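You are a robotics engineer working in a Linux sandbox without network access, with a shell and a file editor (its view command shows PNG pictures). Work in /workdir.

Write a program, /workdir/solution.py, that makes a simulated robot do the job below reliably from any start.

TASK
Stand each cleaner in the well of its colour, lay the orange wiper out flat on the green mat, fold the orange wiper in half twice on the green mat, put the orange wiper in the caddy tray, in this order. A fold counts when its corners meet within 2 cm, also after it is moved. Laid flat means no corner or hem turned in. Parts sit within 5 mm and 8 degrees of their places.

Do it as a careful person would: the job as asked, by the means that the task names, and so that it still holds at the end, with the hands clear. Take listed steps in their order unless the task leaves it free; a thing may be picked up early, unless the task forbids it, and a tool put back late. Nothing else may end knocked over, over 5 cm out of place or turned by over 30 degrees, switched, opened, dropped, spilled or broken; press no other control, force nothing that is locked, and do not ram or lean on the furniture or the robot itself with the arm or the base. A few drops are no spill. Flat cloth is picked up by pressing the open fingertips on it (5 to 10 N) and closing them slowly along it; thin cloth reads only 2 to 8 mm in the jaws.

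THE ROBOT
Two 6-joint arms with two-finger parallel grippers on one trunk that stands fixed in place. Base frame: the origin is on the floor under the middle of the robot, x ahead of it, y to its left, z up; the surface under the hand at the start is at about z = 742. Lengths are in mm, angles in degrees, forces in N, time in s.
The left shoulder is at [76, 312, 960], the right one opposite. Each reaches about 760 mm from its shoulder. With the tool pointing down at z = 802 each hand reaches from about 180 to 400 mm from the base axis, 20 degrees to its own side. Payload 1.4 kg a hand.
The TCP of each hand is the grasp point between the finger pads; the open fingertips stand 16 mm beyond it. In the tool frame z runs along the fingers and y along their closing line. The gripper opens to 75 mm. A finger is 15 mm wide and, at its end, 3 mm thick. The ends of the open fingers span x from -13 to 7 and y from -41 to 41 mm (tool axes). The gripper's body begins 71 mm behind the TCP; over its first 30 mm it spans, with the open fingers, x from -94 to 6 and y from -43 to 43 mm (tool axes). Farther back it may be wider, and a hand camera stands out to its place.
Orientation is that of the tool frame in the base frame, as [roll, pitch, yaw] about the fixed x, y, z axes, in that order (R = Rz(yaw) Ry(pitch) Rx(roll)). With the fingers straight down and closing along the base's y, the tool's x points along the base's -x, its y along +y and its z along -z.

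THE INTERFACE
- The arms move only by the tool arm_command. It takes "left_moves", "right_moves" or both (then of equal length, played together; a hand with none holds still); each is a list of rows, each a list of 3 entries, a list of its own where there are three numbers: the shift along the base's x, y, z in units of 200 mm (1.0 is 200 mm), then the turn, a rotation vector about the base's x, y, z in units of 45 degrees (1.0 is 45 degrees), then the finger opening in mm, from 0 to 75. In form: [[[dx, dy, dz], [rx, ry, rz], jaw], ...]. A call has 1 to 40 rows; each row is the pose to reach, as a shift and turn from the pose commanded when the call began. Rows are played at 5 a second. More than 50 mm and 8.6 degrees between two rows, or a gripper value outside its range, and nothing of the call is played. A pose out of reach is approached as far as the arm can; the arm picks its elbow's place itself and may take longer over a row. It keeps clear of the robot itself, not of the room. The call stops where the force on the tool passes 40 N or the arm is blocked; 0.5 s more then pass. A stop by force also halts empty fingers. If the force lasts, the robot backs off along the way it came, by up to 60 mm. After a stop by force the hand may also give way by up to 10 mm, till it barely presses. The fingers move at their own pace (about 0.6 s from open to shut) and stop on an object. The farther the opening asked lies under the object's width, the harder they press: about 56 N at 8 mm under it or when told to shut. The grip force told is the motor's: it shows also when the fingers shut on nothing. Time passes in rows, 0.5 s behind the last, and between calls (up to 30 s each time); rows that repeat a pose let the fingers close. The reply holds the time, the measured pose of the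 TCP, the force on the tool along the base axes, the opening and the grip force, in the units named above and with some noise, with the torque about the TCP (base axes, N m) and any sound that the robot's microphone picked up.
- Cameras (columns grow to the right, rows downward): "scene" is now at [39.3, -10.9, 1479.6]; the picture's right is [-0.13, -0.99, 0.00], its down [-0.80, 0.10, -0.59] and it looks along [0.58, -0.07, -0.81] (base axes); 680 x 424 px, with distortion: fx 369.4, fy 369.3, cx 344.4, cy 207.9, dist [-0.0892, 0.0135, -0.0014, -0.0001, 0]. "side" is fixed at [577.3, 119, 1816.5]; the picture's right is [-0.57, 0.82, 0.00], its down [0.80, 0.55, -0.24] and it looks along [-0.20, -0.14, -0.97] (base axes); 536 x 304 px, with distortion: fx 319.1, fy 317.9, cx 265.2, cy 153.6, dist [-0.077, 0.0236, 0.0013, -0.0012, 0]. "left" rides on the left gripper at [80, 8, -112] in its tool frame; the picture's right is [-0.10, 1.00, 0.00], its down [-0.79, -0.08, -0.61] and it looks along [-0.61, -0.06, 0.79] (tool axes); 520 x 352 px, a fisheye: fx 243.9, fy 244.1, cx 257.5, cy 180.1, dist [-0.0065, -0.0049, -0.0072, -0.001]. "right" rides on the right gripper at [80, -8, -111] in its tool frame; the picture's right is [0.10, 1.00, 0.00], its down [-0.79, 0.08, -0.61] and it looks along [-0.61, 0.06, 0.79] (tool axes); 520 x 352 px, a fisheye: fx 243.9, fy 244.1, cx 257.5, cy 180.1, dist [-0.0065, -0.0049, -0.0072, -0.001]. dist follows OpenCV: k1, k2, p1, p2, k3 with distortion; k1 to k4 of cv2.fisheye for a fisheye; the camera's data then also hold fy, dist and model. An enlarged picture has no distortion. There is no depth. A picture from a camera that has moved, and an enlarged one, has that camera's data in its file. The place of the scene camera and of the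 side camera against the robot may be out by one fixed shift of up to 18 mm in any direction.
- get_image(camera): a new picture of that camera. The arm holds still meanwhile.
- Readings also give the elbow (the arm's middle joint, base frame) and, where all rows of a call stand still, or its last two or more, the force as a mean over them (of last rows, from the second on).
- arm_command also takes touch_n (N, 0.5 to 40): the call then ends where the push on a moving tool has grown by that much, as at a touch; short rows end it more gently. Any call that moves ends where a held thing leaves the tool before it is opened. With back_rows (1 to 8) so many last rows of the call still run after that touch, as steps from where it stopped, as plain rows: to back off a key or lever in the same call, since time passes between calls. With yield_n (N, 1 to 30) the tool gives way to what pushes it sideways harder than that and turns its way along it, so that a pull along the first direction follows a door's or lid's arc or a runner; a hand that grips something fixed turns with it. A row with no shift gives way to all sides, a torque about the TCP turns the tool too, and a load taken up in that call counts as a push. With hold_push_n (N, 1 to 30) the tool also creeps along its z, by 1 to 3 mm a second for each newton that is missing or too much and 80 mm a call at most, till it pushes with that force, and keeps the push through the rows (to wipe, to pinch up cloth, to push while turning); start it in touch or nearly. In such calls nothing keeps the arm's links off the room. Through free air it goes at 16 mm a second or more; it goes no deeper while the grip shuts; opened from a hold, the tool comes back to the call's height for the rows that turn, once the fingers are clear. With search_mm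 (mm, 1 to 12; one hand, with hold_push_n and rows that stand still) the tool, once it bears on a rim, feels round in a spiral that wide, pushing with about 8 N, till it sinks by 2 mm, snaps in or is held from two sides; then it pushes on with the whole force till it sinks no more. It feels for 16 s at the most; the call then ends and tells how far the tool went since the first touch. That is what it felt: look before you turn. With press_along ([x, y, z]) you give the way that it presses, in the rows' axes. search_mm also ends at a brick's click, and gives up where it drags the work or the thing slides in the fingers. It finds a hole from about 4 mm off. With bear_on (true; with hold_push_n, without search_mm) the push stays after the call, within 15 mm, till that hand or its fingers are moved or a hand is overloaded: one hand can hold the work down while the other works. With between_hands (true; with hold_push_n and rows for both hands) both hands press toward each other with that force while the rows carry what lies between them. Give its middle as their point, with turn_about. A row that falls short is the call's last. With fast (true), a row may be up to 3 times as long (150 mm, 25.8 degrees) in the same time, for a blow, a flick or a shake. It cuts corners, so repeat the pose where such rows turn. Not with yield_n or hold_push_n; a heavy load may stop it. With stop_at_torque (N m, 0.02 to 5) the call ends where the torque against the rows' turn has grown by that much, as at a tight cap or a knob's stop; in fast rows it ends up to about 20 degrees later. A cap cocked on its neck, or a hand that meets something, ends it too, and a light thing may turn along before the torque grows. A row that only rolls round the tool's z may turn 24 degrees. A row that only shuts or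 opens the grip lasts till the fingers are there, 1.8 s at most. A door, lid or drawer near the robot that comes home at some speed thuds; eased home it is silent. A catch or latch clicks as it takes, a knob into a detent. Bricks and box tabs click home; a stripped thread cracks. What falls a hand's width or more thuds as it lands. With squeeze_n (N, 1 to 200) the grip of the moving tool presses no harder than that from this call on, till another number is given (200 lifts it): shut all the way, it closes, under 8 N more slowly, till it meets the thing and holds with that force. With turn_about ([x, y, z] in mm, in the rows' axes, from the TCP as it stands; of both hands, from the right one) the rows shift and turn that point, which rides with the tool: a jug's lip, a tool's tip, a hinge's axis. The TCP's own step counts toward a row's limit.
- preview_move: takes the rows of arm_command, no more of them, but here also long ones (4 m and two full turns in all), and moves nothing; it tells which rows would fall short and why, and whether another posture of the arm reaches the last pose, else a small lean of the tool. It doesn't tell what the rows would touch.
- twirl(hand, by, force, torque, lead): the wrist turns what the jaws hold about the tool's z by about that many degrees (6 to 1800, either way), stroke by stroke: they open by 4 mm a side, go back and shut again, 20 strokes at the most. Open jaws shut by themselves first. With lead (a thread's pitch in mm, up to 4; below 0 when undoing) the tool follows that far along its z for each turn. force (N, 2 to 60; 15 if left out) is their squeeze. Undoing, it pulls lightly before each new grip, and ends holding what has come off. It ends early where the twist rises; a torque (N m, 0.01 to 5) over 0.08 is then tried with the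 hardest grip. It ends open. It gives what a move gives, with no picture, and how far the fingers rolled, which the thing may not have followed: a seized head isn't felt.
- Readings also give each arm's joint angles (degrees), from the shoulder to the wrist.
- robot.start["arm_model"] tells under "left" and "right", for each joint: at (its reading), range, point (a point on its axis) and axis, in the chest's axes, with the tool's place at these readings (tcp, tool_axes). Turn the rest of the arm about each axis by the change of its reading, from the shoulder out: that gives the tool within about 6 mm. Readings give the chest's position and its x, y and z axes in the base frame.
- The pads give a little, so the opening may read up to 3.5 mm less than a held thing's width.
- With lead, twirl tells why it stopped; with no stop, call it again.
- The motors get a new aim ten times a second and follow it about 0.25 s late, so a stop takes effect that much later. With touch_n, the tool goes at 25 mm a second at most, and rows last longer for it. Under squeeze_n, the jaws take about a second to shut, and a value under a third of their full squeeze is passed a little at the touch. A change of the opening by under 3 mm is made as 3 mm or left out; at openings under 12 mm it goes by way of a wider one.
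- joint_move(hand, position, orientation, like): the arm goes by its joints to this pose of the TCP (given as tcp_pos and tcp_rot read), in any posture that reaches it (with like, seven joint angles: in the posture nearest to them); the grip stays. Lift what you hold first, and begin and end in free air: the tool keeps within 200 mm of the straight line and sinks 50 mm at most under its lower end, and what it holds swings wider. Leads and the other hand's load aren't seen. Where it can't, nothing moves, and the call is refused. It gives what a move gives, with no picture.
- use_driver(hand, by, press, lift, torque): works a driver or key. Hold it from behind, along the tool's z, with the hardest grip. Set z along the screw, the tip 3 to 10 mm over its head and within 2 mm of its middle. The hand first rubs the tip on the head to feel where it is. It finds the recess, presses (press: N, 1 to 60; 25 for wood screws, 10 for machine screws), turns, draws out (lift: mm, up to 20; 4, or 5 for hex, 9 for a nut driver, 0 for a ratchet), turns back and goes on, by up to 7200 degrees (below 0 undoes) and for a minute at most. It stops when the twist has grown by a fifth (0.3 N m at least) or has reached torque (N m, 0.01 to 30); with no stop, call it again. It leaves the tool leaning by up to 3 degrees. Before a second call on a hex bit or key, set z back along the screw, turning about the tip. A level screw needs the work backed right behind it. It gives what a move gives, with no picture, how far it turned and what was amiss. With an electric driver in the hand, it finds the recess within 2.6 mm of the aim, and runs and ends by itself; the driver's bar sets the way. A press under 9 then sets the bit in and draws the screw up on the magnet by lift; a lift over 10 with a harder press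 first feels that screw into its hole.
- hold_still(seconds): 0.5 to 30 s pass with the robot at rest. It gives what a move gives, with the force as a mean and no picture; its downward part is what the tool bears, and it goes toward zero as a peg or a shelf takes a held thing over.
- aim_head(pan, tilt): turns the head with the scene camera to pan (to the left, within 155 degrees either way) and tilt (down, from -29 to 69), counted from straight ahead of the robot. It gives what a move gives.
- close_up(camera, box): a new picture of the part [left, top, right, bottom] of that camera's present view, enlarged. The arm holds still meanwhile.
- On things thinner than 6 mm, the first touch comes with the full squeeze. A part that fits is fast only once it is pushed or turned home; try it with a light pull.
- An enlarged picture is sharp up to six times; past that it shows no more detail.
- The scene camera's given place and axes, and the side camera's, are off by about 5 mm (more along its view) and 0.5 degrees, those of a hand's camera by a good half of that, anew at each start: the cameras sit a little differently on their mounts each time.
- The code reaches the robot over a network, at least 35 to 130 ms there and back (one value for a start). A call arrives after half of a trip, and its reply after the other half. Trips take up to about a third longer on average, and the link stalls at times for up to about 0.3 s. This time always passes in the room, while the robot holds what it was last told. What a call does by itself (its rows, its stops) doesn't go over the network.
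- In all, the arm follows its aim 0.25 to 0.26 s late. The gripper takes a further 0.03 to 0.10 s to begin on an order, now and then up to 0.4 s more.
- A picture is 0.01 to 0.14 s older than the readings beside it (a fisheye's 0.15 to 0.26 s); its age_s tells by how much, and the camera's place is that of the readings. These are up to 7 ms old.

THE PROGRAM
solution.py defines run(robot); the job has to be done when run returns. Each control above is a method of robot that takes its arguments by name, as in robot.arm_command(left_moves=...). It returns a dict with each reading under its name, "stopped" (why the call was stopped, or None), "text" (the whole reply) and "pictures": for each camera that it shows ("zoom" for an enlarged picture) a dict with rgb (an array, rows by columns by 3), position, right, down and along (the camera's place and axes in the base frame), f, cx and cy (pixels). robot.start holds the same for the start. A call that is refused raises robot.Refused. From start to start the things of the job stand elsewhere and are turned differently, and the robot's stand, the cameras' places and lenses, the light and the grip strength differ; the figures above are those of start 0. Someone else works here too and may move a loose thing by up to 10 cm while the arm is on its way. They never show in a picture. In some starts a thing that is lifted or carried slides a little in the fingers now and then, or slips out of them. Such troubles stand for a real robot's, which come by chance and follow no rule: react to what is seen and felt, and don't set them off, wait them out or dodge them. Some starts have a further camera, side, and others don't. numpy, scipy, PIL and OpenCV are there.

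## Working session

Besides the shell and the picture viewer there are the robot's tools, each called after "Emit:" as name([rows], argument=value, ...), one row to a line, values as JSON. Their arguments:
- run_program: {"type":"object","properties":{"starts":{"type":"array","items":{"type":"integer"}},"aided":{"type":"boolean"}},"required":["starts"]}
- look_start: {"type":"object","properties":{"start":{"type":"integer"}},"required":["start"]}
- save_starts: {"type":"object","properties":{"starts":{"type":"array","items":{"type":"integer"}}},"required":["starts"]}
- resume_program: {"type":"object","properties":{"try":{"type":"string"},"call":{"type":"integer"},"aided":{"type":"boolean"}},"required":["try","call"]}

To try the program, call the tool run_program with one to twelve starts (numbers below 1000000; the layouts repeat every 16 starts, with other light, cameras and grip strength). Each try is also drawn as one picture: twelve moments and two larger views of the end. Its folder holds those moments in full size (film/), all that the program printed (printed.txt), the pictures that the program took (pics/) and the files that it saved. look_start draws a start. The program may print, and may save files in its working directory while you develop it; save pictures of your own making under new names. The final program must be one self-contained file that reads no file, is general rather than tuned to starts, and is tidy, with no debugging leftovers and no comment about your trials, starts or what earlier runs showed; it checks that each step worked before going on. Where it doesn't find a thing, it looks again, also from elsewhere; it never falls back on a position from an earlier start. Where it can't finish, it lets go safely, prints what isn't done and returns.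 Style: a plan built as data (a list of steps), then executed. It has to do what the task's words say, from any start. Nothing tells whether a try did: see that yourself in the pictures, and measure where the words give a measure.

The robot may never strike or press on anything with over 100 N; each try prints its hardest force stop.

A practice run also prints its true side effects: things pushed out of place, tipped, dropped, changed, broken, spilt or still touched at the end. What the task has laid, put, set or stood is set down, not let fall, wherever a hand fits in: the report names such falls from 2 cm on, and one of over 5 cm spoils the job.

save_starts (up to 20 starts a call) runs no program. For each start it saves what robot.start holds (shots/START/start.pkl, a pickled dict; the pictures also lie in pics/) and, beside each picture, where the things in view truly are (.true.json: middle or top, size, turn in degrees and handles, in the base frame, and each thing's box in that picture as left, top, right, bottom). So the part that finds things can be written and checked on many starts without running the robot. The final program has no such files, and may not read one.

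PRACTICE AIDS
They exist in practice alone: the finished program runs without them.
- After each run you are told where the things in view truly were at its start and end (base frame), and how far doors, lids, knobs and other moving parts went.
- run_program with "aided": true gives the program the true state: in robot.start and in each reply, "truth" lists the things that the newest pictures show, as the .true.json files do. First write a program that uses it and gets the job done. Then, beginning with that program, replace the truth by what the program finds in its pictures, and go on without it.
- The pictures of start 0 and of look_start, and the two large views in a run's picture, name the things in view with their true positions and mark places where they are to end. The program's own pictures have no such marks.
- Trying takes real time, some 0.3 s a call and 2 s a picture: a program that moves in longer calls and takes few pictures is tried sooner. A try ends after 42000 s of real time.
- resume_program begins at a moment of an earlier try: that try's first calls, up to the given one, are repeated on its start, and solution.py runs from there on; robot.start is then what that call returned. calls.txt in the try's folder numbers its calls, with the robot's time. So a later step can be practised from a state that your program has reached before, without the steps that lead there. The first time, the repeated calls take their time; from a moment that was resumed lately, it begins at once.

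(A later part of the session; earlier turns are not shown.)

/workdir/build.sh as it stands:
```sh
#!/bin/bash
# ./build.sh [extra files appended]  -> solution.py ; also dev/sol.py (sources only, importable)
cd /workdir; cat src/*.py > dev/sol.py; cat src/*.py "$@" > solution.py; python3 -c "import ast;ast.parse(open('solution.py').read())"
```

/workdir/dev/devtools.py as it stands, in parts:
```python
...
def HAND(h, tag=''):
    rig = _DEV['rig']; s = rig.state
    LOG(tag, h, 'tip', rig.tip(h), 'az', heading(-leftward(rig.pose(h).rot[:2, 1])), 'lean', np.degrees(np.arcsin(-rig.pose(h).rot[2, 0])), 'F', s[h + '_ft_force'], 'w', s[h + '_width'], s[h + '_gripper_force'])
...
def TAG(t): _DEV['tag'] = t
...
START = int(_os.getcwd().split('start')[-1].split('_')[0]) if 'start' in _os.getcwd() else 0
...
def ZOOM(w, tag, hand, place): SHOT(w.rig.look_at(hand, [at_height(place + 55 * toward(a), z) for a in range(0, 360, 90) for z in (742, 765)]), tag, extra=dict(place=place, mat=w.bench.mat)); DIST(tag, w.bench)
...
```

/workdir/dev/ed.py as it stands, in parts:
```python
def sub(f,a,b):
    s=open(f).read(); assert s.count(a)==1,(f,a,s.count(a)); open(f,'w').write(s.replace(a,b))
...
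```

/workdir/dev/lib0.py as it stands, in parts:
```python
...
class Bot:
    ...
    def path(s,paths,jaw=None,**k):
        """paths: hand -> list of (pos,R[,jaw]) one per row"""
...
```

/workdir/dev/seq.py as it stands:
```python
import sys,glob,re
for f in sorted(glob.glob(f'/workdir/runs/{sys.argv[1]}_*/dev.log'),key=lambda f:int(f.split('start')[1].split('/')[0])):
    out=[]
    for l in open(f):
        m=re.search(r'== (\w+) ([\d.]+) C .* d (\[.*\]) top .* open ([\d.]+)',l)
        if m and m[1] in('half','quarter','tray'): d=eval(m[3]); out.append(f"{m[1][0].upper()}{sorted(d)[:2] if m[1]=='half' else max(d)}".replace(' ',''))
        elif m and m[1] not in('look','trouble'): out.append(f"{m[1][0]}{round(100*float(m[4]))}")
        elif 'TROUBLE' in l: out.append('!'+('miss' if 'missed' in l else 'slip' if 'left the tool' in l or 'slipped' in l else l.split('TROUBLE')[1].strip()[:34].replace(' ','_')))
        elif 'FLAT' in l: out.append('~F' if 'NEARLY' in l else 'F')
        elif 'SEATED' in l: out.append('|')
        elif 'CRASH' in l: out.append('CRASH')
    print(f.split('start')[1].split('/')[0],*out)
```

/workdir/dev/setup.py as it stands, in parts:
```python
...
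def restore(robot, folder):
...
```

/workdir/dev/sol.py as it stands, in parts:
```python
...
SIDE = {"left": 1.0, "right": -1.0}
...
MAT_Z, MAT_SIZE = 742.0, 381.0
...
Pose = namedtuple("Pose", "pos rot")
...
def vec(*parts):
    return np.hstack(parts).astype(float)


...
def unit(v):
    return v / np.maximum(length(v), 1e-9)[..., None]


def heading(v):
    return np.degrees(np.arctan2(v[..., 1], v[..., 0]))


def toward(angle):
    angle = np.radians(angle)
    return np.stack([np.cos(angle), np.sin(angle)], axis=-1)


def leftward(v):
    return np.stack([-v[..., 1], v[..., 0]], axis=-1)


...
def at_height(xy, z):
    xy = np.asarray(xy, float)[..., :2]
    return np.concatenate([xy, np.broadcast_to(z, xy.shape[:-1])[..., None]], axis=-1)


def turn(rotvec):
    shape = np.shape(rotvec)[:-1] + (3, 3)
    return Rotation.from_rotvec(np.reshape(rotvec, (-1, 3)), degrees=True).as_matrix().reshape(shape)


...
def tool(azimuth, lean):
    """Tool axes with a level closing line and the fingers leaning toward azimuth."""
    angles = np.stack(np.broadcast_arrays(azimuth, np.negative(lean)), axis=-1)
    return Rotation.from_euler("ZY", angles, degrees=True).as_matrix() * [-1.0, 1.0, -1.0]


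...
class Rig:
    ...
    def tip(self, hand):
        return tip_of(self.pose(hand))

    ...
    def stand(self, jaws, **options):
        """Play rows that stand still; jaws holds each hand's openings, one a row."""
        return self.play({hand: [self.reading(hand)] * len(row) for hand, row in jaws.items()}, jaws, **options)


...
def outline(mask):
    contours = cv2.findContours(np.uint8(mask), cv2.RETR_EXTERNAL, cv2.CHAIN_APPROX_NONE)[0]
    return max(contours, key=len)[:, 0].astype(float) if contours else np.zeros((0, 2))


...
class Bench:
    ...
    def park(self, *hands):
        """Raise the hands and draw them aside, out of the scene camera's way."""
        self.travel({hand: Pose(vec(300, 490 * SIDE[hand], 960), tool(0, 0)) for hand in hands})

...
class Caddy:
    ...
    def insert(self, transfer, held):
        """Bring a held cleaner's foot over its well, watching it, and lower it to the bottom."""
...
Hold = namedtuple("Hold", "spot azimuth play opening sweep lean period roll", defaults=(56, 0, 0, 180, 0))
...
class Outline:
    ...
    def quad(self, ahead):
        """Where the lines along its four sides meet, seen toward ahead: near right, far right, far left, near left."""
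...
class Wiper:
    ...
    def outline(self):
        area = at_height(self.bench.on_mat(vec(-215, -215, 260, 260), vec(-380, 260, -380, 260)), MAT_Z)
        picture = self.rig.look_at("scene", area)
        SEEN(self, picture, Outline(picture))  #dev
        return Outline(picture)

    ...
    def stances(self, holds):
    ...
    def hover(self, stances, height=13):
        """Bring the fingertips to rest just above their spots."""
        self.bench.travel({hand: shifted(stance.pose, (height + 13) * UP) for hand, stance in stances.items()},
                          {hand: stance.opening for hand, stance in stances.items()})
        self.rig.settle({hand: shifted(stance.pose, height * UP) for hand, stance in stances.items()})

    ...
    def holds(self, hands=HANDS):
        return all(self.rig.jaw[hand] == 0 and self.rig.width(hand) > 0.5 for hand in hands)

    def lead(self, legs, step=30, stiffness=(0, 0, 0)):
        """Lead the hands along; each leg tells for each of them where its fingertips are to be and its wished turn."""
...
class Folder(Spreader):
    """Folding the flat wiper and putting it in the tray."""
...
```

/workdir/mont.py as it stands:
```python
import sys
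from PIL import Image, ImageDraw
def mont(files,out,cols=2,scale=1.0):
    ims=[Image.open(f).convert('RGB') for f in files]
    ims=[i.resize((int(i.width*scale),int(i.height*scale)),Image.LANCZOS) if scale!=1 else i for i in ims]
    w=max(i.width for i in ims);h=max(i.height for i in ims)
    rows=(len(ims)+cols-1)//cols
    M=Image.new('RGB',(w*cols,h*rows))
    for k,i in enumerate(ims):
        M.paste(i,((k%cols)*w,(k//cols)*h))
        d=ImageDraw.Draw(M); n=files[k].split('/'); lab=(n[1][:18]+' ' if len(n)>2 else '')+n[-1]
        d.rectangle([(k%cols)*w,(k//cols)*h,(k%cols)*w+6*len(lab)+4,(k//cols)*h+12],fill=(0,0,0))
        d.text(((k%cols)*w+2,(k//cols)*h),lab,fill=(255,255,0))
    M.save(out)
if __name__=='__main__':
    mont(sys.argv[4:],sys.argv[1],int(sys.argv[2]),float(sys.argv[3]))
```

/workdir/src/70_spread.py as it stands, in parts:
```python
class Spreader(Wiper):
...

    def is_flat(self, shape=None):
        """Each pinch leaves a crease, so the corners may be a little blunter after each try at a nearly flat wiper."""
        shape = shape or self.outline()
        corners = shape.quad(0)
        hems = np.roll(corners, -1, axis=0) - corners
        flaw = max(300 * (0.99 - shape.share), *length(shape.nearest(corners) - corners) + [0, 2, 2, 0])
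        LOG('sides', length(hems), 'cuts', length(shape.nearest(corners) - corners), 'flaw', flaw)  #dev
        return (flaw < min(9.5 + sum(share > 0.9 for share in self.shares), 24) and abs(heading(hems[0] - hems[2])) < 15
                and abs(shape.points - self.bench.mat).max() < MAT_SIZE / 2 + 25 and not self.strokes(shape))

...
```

View /workdir/v/m.png

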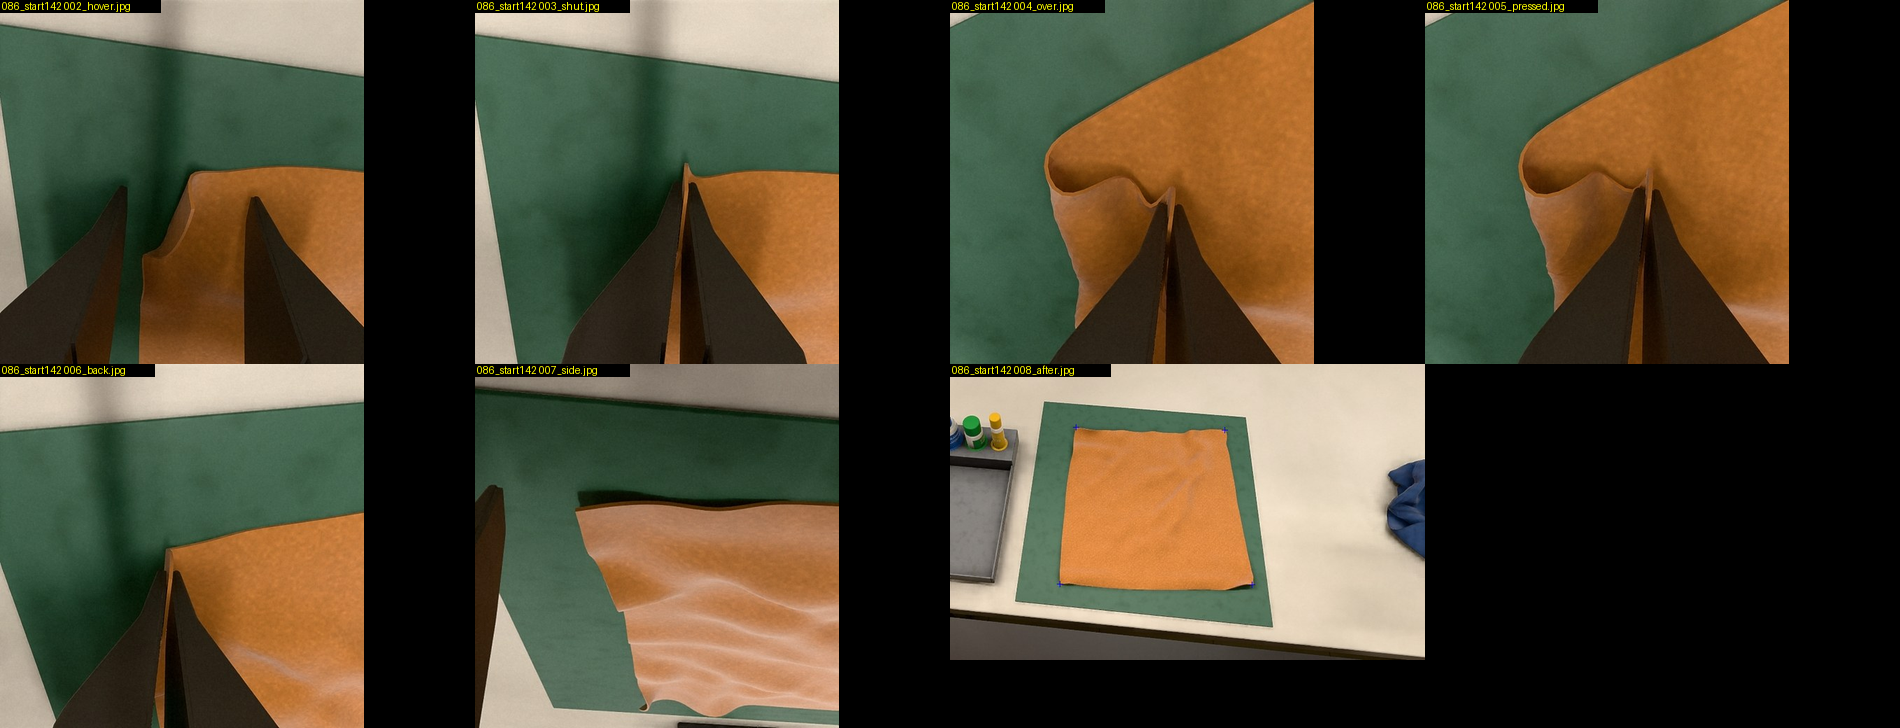

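```bash
cd /workdir; ls old dev/exp*.py
```

```text
dev/expA.py
dev/expB.py
dev/expC.py
dev/expD.py
dev/expE.py
dev/expF.py
dev/expG.py
dev/expH.py
dev/expI.py
dev/expJ.py
dev/expK.py
dev/expL.py
dev/expM.py
dev/expN.py
dev/expO.py
dev/expP.py
dev/expQ.py
dev/expR.py
dev/expS.py
dev/expT.py
dev/expU.py
dev/expV.py
dev/expW.py
dev/expX.py
dev/expY.py
dev/expZ.py

old:
src_049
src_051
src_053
src_056
src_057
src_058
src_059
src_062
src_066
src_071
src_080
src_081
```

```bash
cd /workdir; cd dev; python seq.py 084
```

```text
133 | d34 d42 l72 l86 l94 !miss l79 l81 l95 s95 l97 s96 l84 l97 F H[3,4] s26 T58
134 | d30 l34 l34 l46 l33 l69 l68 l59 l63 l75 l92 s92 l85 l93 s93 l95 CRASH
135 | d43 l46 l50 l72 !miss l86 l92 s92 l93 s94 l70 l72 l75 !miss l80 l86 l91 l95 CRASH
136 !the_contact_cleaner_can_does_not_g | d32 l59 l96 l98 s98 F H[3,3] s26 T19 T19 d29 d42 l70 l88 s92 l97 F H[8,15] s25 T27 T27 d28 d41 l37 CRASH
137 | d32 l48 l72 l93 l95 !a_hand_has_met_something:_stopped_ !a_hand_has_met_something:_stopped_ !a_hand_has_met_something:_stopped_ l95 s95 F H[17,23] s28 d21 d25 l44 l41 l35 l38 d24 CRASH
138 | d49 d43 l74 l98 s97 F H[6,11] s27 T19
139 !slip
140 | d26 d28 d36 l57 l96 F H[5,32] s26 d21 d30 l46 l42 l57 l66 l96 s97 s97 l98 s98 l97 s97 F H[7,18] !time_limit
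142 | d30 l36 !miss l52 l65 l74 l97 s96 F H[4,26] s26 T30
145 | d36 d39 l92 s92 s92 l97 s97 F H[13,33] l88 l98 s98 l95 s96 s96 l98 s98 F H[7,11] s26 T24
146 | d37 d41 l70 l93 s94 s93 l97 s98 l94 l95 s97 l95 F H[26,39] l87 s87 l95 s95 F H[13,13] s27 T30
147 | d29 l32 !miss l34 d24 d32 l55 l74 l89 s90 s89 l96 s96 F H[8,9] s27 T36
```

```bash
cd /workdir/dev; cat fold1.py; python fold1.py 081 084 | cut -c1-220
```

```text
import sys,glob,re
for run in sys.argv[1:]:
  for f in sorted(glob.glob(f'/workdir/runs/{run}_*/dev.log')):
    on=False
    for l in open(f):
        if 'FLAT' in l: on=True; out=[f.split('/')[-2][:3]+'/'+f.split('start')[1].split('/')[0]]; T={}; top=None
        if on and top is None and '== ' in l: c=eval(re.search(r' C (.*) d ',l)[1]); top=[q[0]>400 for q in c]
        if not on: continue
        m=re.search(r'(down|shut) (?:\[(.*?)\] )?(left|right) tip \[(.*?)\]',l)
        if m:
            x=float(m[4].split()[0])
            if m[1]=='down': T[m[3]]=float(m[2].split()[0])
            else: out.append(f"{m[3][0]}dx{x-T[m[3]]:+.0f}")
        m=re.search(r'overhang (left|right) \[(.*?)\] (\S+)',l)
        if m: out.append(f"{m[1][0]}{[round(float(x)) for x in m[2].split()]}")
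        if 'TROUBLE' in l: print(*out,'TROUBLE'); on=False
        m=re.search(r'== half (\S+) C (.*) d ',l)
        if m:
            c=sorted(eval(m[2]),key=lambda q:-q[1]); o=eval(m[2])
            for pair in (c[:2],c[2:]):
                pair.sort(key=lambda q:top[o.index(q)]); out.append(tuple(a-b for a,b in zip(*pair)))
            out.append(m[1])
        if 'half?' in l: print(*out,l.split('half?')[1].strip()); on=False
081/123 ldx+4 rdx+2 l[-143, 122] r[-136, 130] (-36, -22, 0) (4, -20, 0) 0.528 [152.1 291.  157.5 318.5] [10.6  2.   0.7 24.8]
081/123 ldx+3 rdx+1 l[-145, 124] r[-136, 132] (-34, -18, 0) (3, -18, 1) 0.518 [151.2 286.8 156.1 316.9] [ 9.9  1.3  1.  23.5]
081/124 rdx+1 ldx-1 l[-130, 137] r[-131, 133] (1, -3, 2) (-1, -4, 1) 0.496 [149.  289.9 146.7 299.9] [7.6 1.3 0.8 6.2]
081/125 ldx-1 rdx+3 l[-130, 135] r[-133, 129] (-10, 4, 1) (-3, 6, 1) 0.505 [148.1 296.5 148.7 298.1] [2.7 1.5 1.  2.7]
081/127 rdx+4 ldx+4 l[-129, 140] r[-134, 132] (0, -6, 1) (1, -5, 3) 0.501 [150.3 289.5 148.  302.6] [7.9 0.7 0.8 9. ]
081/129 ldx+2 rdx+2 l[-128, 139] r[-133, 130] (-5, -1, -1) (-1, -2, 1) 0.513 [149.8 294.9 151.  302.2] [5.6 1.9 0.  5.5]
081/130 ldx+3 rdx-1 l[-125, 142] r[-135, 128] (-23, -6, 2) (-9, -3, -3) 0.507 [150.6 290.3 148.5 306.4] [7.5 0.5 0.8 9.6]
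081/131 ldx-3 rdx+2 l[-129, 143] r[-128, 133] (-4, -8, -3) (-2, -10, -4) 0.512 [149.  294.3 151.6 306.2] [ 6.1  0.6  0.3 10.3]
084/133 rdx-2 ldx+2 l[-131, 134] r[-128, 134] (3, 3, 0) (1, 3, 2) 0.504 [151.4 297.9 147.5 292.7] [3.2 0.7 1.3 5.2]
084/136 ldx-2 rdx+6 l[-133, 136] r[-133, 135] (-2, -3, 0) (0, -2, 3) 0.497 [148.2 292.9 146.3 297.6] [5.2 1.9 1.  6.5]
084/136 rdx+3 ldx-2 l[-131, 132] r[-134, 134] (-2, -8, 0) (1, 3, 15) 0.493 [149.1 292.5 145.1 293.9] [3.1 1.7 0.5 5.6]
084/137 ldx+1 rdx-1 l[-138, 124] r[-121, 133] ldx-0 l[-109, 127] ldx-2 l[-108, 120] (17, -16, 4) (13, -11, 2) 0.511 [162.1 302.5 135.5 304.7] [9.6 5.2 0.9 5.2]
084/138 ldx+1 rdx+2 l[-138, 137] r[-130, 131] (-11, -3, -2) (-1, -3, 6) 0.513 [151.8 297.2 150.4 299.3] [5.3 1.1 0.8 6.5]
084/140 ldx-1 rdx-2 l[-132, 135] r[-120, 135] (0, -3, 4) (32, -2, 0) 0.492 [154.5 286.1 144.5 294.6] [ 5.6 14.4  1.3  4.6]
084/140 ldx+2 rdx-0 l[-111, 138] r[-130, 128] ldx+0 l[-119, 106] ldx-3 l[-108, 117] (-3, 6, 3) (-9, 9, 13) 0.492 [146.1 291.1 149.9 300.8] [18.9  6.   1.1  9.9]
084/142 rdx+0 ldx+3 l[-128, 140] r[-136, 134] (-2, 4, 0) (9, 11, 22) 0.500 [152.9 288.8 145.8 298. ] [7.4 5.2 0.3 6.6]
084/145 ldx-2 rdx+4 l[-148, 130] r[-133, 131] ldx-1 l[-106, 139] ldx-1 l[-109, 129] ldx-8 l[-108, 125] (9, 27, 18) (0, 13, 4) 0.508 [153.5 299.5 148.1 305.5] [ 5.4  2.7 10.8 24.6]
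084/145 ldx-4 rdx+0 l[-137, 136] r[-130, 135] (-3, -3, 11) (2, 1, 7) 0.513 [154.5 299.  147.6 297.6] [4.5 2.5 0.9 5.7]
084/146 ldx+4 rdx+2 l[-122, 142] r[-127, 124] ldx+2 l[-125, 109] ldx+5 l[-118, 107] ldx+5 l[-112, 104] (-33, -22, 0) (-1, -26, 0) 0.525 [152.6 300.7 151.1 320.8] [ 3.9 10.7  3.1 27.2]
084/146 ldx+7 rdx+3 l[-123, 126] r[-126, 134] (-8, -11, 0) (4, -13, 0) 0.510 [148.4 297.6 150.8 305.8] [ 3.9  9.7  5.6 12.5]
084/147 rdx+3 ldx-3 l[-140, 132] r[-130, 132] ldx+4 l[-129, 137] (-3, -8, 1) (-4, -8, 1) 0.514 [152.  302.7 146.8 297.8] [4.3 5.1 0.1 4.7]
```

```bash
cd /workdir && cp -r src old/src_084 && cat dev/ed.py && python - <<'EOF'
import sys; sys.path.insert(0,'dev')
from ed import *
sub('src/70_spread.py','''    def is_flat(self, shape=None):''','''    def uncurl(self, hand, near, far):
        """Take the strip that a pinch has left standing at a far corner by its faces, and bend it the other way."""
        rig, ahead, side = self.rig, unit(far - near), SIDE[hand]
        spot = far - 19 * ahead - 20 * side * leftward(ahead)

        def leg(back, height, tilt=0):
            azimuth = heading(ahead) + side * (0.3 * back - 90)
            return {hand: Pose(at_height(spot - back * toward(heading(ahead) + 15 * side), MAT_Z + height),
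                               turn(vec(tilt * leftward(ahead), 0)) @ tool(azimuth, 0))}

        self.hover(self.stances({hand: Hold(spot, heading(ahead) - 90 * side, 8, 44, period=360)}), 5)
        ZOOM(self, 'curl', hand, spot); HAND(hand)  #dev
        rig.stand({hand: [32, 20, 10, 0, 0]})
        ZOOM(self, 'curlshut', hand, spot); HAND(hand)  #dev
        if self.holds([hand]):
            self.lead([leg(14, 25), leg(42, 48), leg(70, 45), leg(100, 12)], 16)
            ZOOM(self, 'curlover', hand, rig.tip(hand)[:2] + 20 * ahead); HAND(hand)  #dev
            self.lead([leg(85, 28), leg(60, 42), leg(32, 38, 10), leg(12, 22, 20), leg(3, 11, 25)], 16, (1, 1, 1))
            rig.stand({hand: [15, 30]})
            self.lead([leg(-8, 45, 25)], 16)
        self.bench.park(hand)

    def is_flat(self, shape=None):''')
EOF
cat > dev/expZ.py <<'EOF'

def run2(robot):
    rig, bench, _ = restore(robot, f'/workdir/runs/084_start{START}'); w = Folder(bench)
    q = w.outline().quad(0)
    w.uncurl('right', q[0], q[1]); w.uncurl('left', q[3], q[2])
    TAG('after'); w.is_flat()
EOF
./build.sh dev/devtools.py dev/setup.py dev/expZ.py
```

```text
def sub(f,a,b):
    s=open(f).read(); assert s.count(a)==1,(f,a,s.count(a)); open(f,'w').write(s.replace(a,b))
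def cut(f,start,end,new):
    s=open(f).read(); i=s.index(start); j=s.index(end,i) if end else len(s); open(f,'w').write(s[:i]+new+s[j:])
```

Emit:
resume_program(try="084_start142", call=302, aided=true)

```text
start 142: the program ran to its end; ended at 628 s after 25 calls; force stops 0; side effects: none; picture: runs/087_start142/film.png
truly, at the start (base frame, mm): contact cleaner can middle [682.0, 131.0, 802.0], turned 47.0 degrees; alcohol bottle middle [740.0, 215.0, 790.0], turned 22.0 degrees; swab tube middle [551.0, 196.0, 785.0], turned 41.0 degrees; grease pen middle [540.0, 322.0, 795.0], turned -89.0 degrees; orange wiper middle [376.0, -100.0, 767.0], its own corners [[460.0, -80.0, 743.0], [405.0, -141.0, 743.0], [326.0, -117.0, 778.0], [401.0, -23.0, 752.0]], 18% lying open; green mat top [410.0, -95.0, 742.0], turned 90.0 degrees; caddy tray top [344.0, 230.0, 744.0], turned 90.0 degrees; blue lead middle [344.0, 533.0, 743.0]; black lead middle [344.0, 431.0, 743.0]; brown lead middle [344.0, 635.0, 743.0]; blue plug middle [472.0, 509.0, 746.0], turned -90.0 degrees; black plug middle [472.0, 455.0, 746.0], turned -90.0 degrees; blue plug middle [472.0, 557.0, 746.0], turned -90.0 degrees; black plug middle [472.0, 407.0, 746.0], turned -90.0 degrees; brown plug middle [472.0, 611.0, 746.0], turned -90.0 degrees; cleaning caddy middle [375.0, 230.0, 759.0], turned -90.0 degrees
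truly, at the end (base frame, mm): contact cleaner can middle [473.0, 297.0, 807.0], turned -4.0 degrees; alcohol bottle middle [474.0, 243.0, 795.0], turned -37.0 degrees; swab tube middle [474.0, 197.0, 790.0], turned 11.0 degrees; grease pen middle [474.0, 156.0, 800.0], turned -109.0 degrees; orange wiper middle [400.0, -111.0, 744.0], its own corners [[251.0, 32.0, 743.0], [509.0, 13.0, 761.0], [548.0, -246.0, 759.0], [265.0, -256.0, 753.0]], 96% lying open; green mat top [410.0, -95.0, 742.0], turned 90.0 degrees; caddy tray top [344.0, 230.0, 744.0], turned 90.0 degrees; cleaning caddy middle [375.0, 230.0, 759.0], turned -90.0 degrees; blue work t-shirt middle [424.0, -616.0, 786.0], its own corners (two of the hem, then the upper outer ends) [[522.0, -659.0, 742.0], [490.0, -640.0, 741.0], [520.0, -576.0, 770.0], [520.0, -591.0, 744.0]], the middle of its top edge [365.0, -595.0, 819.0], 12% lying open; black plug middle [472.0, 407.0, 746.0], turned -90.0 degrees
```

Emit:
resume_program(try="084_start138", call=231, aided=true)

```text
start 138: the program ran to its end; ended at 432 s after 23 calls; force stops 0; side effects: none; picture: runs/088_start138/film.png
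truly, at the start (base frame, mm): contact cleaner can middle [686.0, -32.0, 802.0], turned 31.0 degrees; alcohol bottle middle [717.0, 133.0, 790.0], turned -144.0 degrees; swab tube middle [542.0, 122.0, 785.0], turned -55.0 degrees; grease pen middle [527.0, 226.0, 795.0], turned -98.0 degrees; orange wiper middle [358.0, -252.0, 759.0], its own corners [[478.0, -240.0, 743.0], [410.0, -305.0, 743.0], [278.0, -251.0, 743.0], [297.0, -155.0, 743.0]], 29% lying open; green mat top [360.0, -195.0, 742.0], turned 90.0 degrees; caddy tray top [294.0, 130.0, 744.0], turned 90.0 degrees; blue lead middle [294.0, 433.0, 743.0]; brown lead middle [294.0, 535.0, 743.0]; black lead middle [294.0, 331.0, 743.0]; blue plug middle [422.0, 457.0, 746.0], turned -90.0 degrees; blue plug middle [422.0, 409.0, 746.0], turned -90.0 degrees; brown plug middle [422.0, 511.0, 746.0], turned -90.0 degrees; black plug middle [422.0, 355.0, 746.0], turned -90.0 degrees; brown plug middle [422.0, 559.0, 746.0], turned -90.0 degrees; black plug middle [422.0, 307.0, 746.0], turned -90.0 degrees
truly, at the end (base frame, mm): contact cleaner can middle [423.0, 197.0, 808.0], turned -7.0 degrees; alcohol bottle middle [424.0, 143.0, 795.0], turned 147.0 degrees; swab tube middle [423.0, 96.0, 790.0], turned -125.0 degrees; grease pen middle [423.0, 57.0, 800.0], turned -118.0 degrees; orange wiper middle [377.0, -162.0, 744.0], its own corners [[229.0, -306.0, 743.0], [233.0, -14.0, 743.0], [529.0, -23.0, 743.0], [512.0, -296.0, 752.0]], 98% lying open; green mat top [360.0, -195.0, 742.0], turned 90.0 degrees; caddy tray top [294.0, 130.0, 744.0], turned 90.0 degrees; brown lead middle [294.0, 535.0, 743.0]; blue lead middle [294.0, 433.0, 743.0]; brown plug middle [422.0, 511.0, 746.0],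 turned -90.0 degrees; blue plug middle [422.0, 457.0, 746.0], turned -90.0 degrees; brown plug middle [422.0, 559.0, 746.0], turned -90.0 degrees; blue plug middle [422.0, 409.0, 746.0], turned -90.0 degrees; black lead middle [294.0, 331.0, 743.0]; black plug middle [422.0, 355.0, 746.0], turned -90.0 degrees; blue work t-shirt middle [374.0, -716.0, 786.0], its own corners (two of the hem, then the upper outer ends) [[472.0, -759.0, 742.0], [440.0, -740.0, 741.0], [470.0, -676.0, 770.0], [470.0, -691.0, 744.0]], the middle of its top edge [315.0, -695.0, 819.0], 12% lying open
```

```bash
cd /workdir && cat > dev/lastn.sh <<'EOF'
#!/bin/bash
# lastn.sh N cols scale include-regex [log-regex]
cd /workdir; RS=$(ls -d runs/* | tail -$1); for R in $RS; do echo $R; cut -c1-190 $R/dev.log | grep -E "${5:-.}"; done; rm -f v/m.png; python mont.py v/m.png $2 $3 $(for R in $RS; do ls $R/my/*.jpg | grep -E "$4"; done)
EOF
chmod +x dev/lastn.sh; dev/lastn.sh 2 7 0.5 "curl|after"
```

```text
runs/087_start142
[1 t585] == look 0.961 C [[253, 28, 743], [540, 26, 752], [537, -248, 765], [267, -260, 753]] d [287, 274, 270, 288, 396, 395] top 765.0 open 0.96
[6 t592] curl C [[253, 28, 743], [540, 26, 752], [537, -248, 765], [267, -260, 753]] d [287, 274, 270, 288, 396, 395] top 765.0 open 0.96
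[6 t592]  right tip [ 536.1 -234.5  748.9] az 92.4 lean -0.2 F [3.3, 0.7, -0.7] w 44.2 0.1
[8 t599] curlshut C [[253, 28, 743], [540, 26, 752], [537, -252, 763], [267, -260, 753]] d [287, 278, 270, 288, 399, 395] top 763.0 open 0.96
[8 t599]  right tip [ 535.3 -236.6  749.4] az 92.2 lean -0.4 F [1.4, 0.8, 0.9] w 3.5 16.1
[10 t602] curlover C [[253, 28, 743], [540, 24, 753], [435, -226, 767], [267, -260, 753]] d [287, 271, 171, 288, 313, 393] top 772.0 open 0.86
[10 t602]  right tip [ 440.1 -212.3  753.9] az 62.7 lean 0.3 F [-0.6, -0.1, 1.9] w 2.3 10.8
[19 t618] curl C [[253, 28, 743], [540, 24, 754], [550, -250, 759], [267, -260, 753]] d [287, 274, 283, 288, 407, 393] top 761.0 open 0.97
[19 t618]  left tip [521.5   8.6 749.9] az -95.2 lean 20.1 F [4.6, -2.0, 9.2] w 44.4 0.0
[21 t626] curlshut C [[253, 28, 743], [502, 4, 744], [550, -250, 759], [267, -260, 753]] d [250, 258, 283, 288, 407, 353] top 761.0 open 0.96
[21 t626]  left tip [513.5   9.9 749.7] az -94.5 lean 20.4 F [-6.5, 2.6, 8.3] w 7.1 6.3
[22 t628]   stop: stopped in row 6 (left hand): the held thing left the tool; the commanded pose is now the measured one
[22 t628] TROUBLE a move ended early: stopped in row 6 (left hand): the held thing left the tool; the commanded pose is now the measured one
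[22 t628] end left tip [494.6  -3.9 779.4] az -92.6 lean 5.3 F [-0.1, 0.3, 0.1] w 0.0 22.5
[22 t628] end right tip [ 300.2 -488.4  946.9] az 0.6 lean 0.1 F [-0.3, 0.3, 0.4] w 30.1 0.1
runs/088_start138
[1 t396] == look 0.978 C [[231, -309, 743], [235, -17, 743], [530, -30, 750], [520, -304, 753]] d [292, 295, 274, 289, 409, 404] top 754.0 open 0.97
[4 t401] curl C [[231, -309, 743], [235, -17, 743], [530, -30, 750], [520, -304, 753]] d [292, 295, 274, 289, 409, 404] top 754.0 open 0.97
[4 t401]  right tip [ 501.7 -293.6  749. ] az 89.0 lean 0.1 F [-0.8, 0.5, 1.1] w 44.0 0.1
[6 t403] curlshut C [[231, -309, 743], [235, -17, 743], [530, -30, 750], [514, -300, 752]] d [292, 295, 270, 283, 409, 397] top 754.0 open 0.97
[6 t403]  right tip [ 502.7 -292.5  747.5] az 89.3 lean 0.1 F [-2.6, 0.2, 0.0] w 0.0 38.8
[11 t413] curl C [[231, -309, 743], [235, -17, 743], [529, -30, 750], [514, -300, 752]] d [292, 294, 270, 283, 408, 397] top 754.0 open 0.97
[11 t413]  left tip [512.6 -47.9 749. ] az -92.5 lean 30.1 F [-2.8, 2.5, 0.1] w 44.6 0.0
[13 t419] curlshut C [[231, -309, 743], [235, -17, 743], [515, -26, 755], [514, -300, 752]] d [292, 280, 274, 283, 401, 397] top 757.0 open 0.97
[13 t419]  left tip [512.2 -46.7 747.1] az -92.5 lean 30.2 F [4.7, -3.0, -0.3] w 1.9 10.6
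[15 t422] curlover C [[231, -309, 743], [235, -17, 743], [409, -53, 769], [512, -299, 755]] d [292, 179, 267, 281, 312, 395] top 769.0 open 0.87
[15 t422]  left tip [414.2 -67.9 755.3] az -62.6 lean 6.1 F [2.6, -2.8, -0.2] w 1.9 11.3
[20 t432] == after 0.978 C [[231, -309, 743], [235, -17, 743], [531, -26, 743], [514, -299, 752]] d [292, 296, 273, 283, 412, 396] top 752.0 open 0.98
[20 t432] sides [293.6 287.8 297.5 293.2] cuts [4.5 7.7 3.2 3.4] flaw 9.7
```

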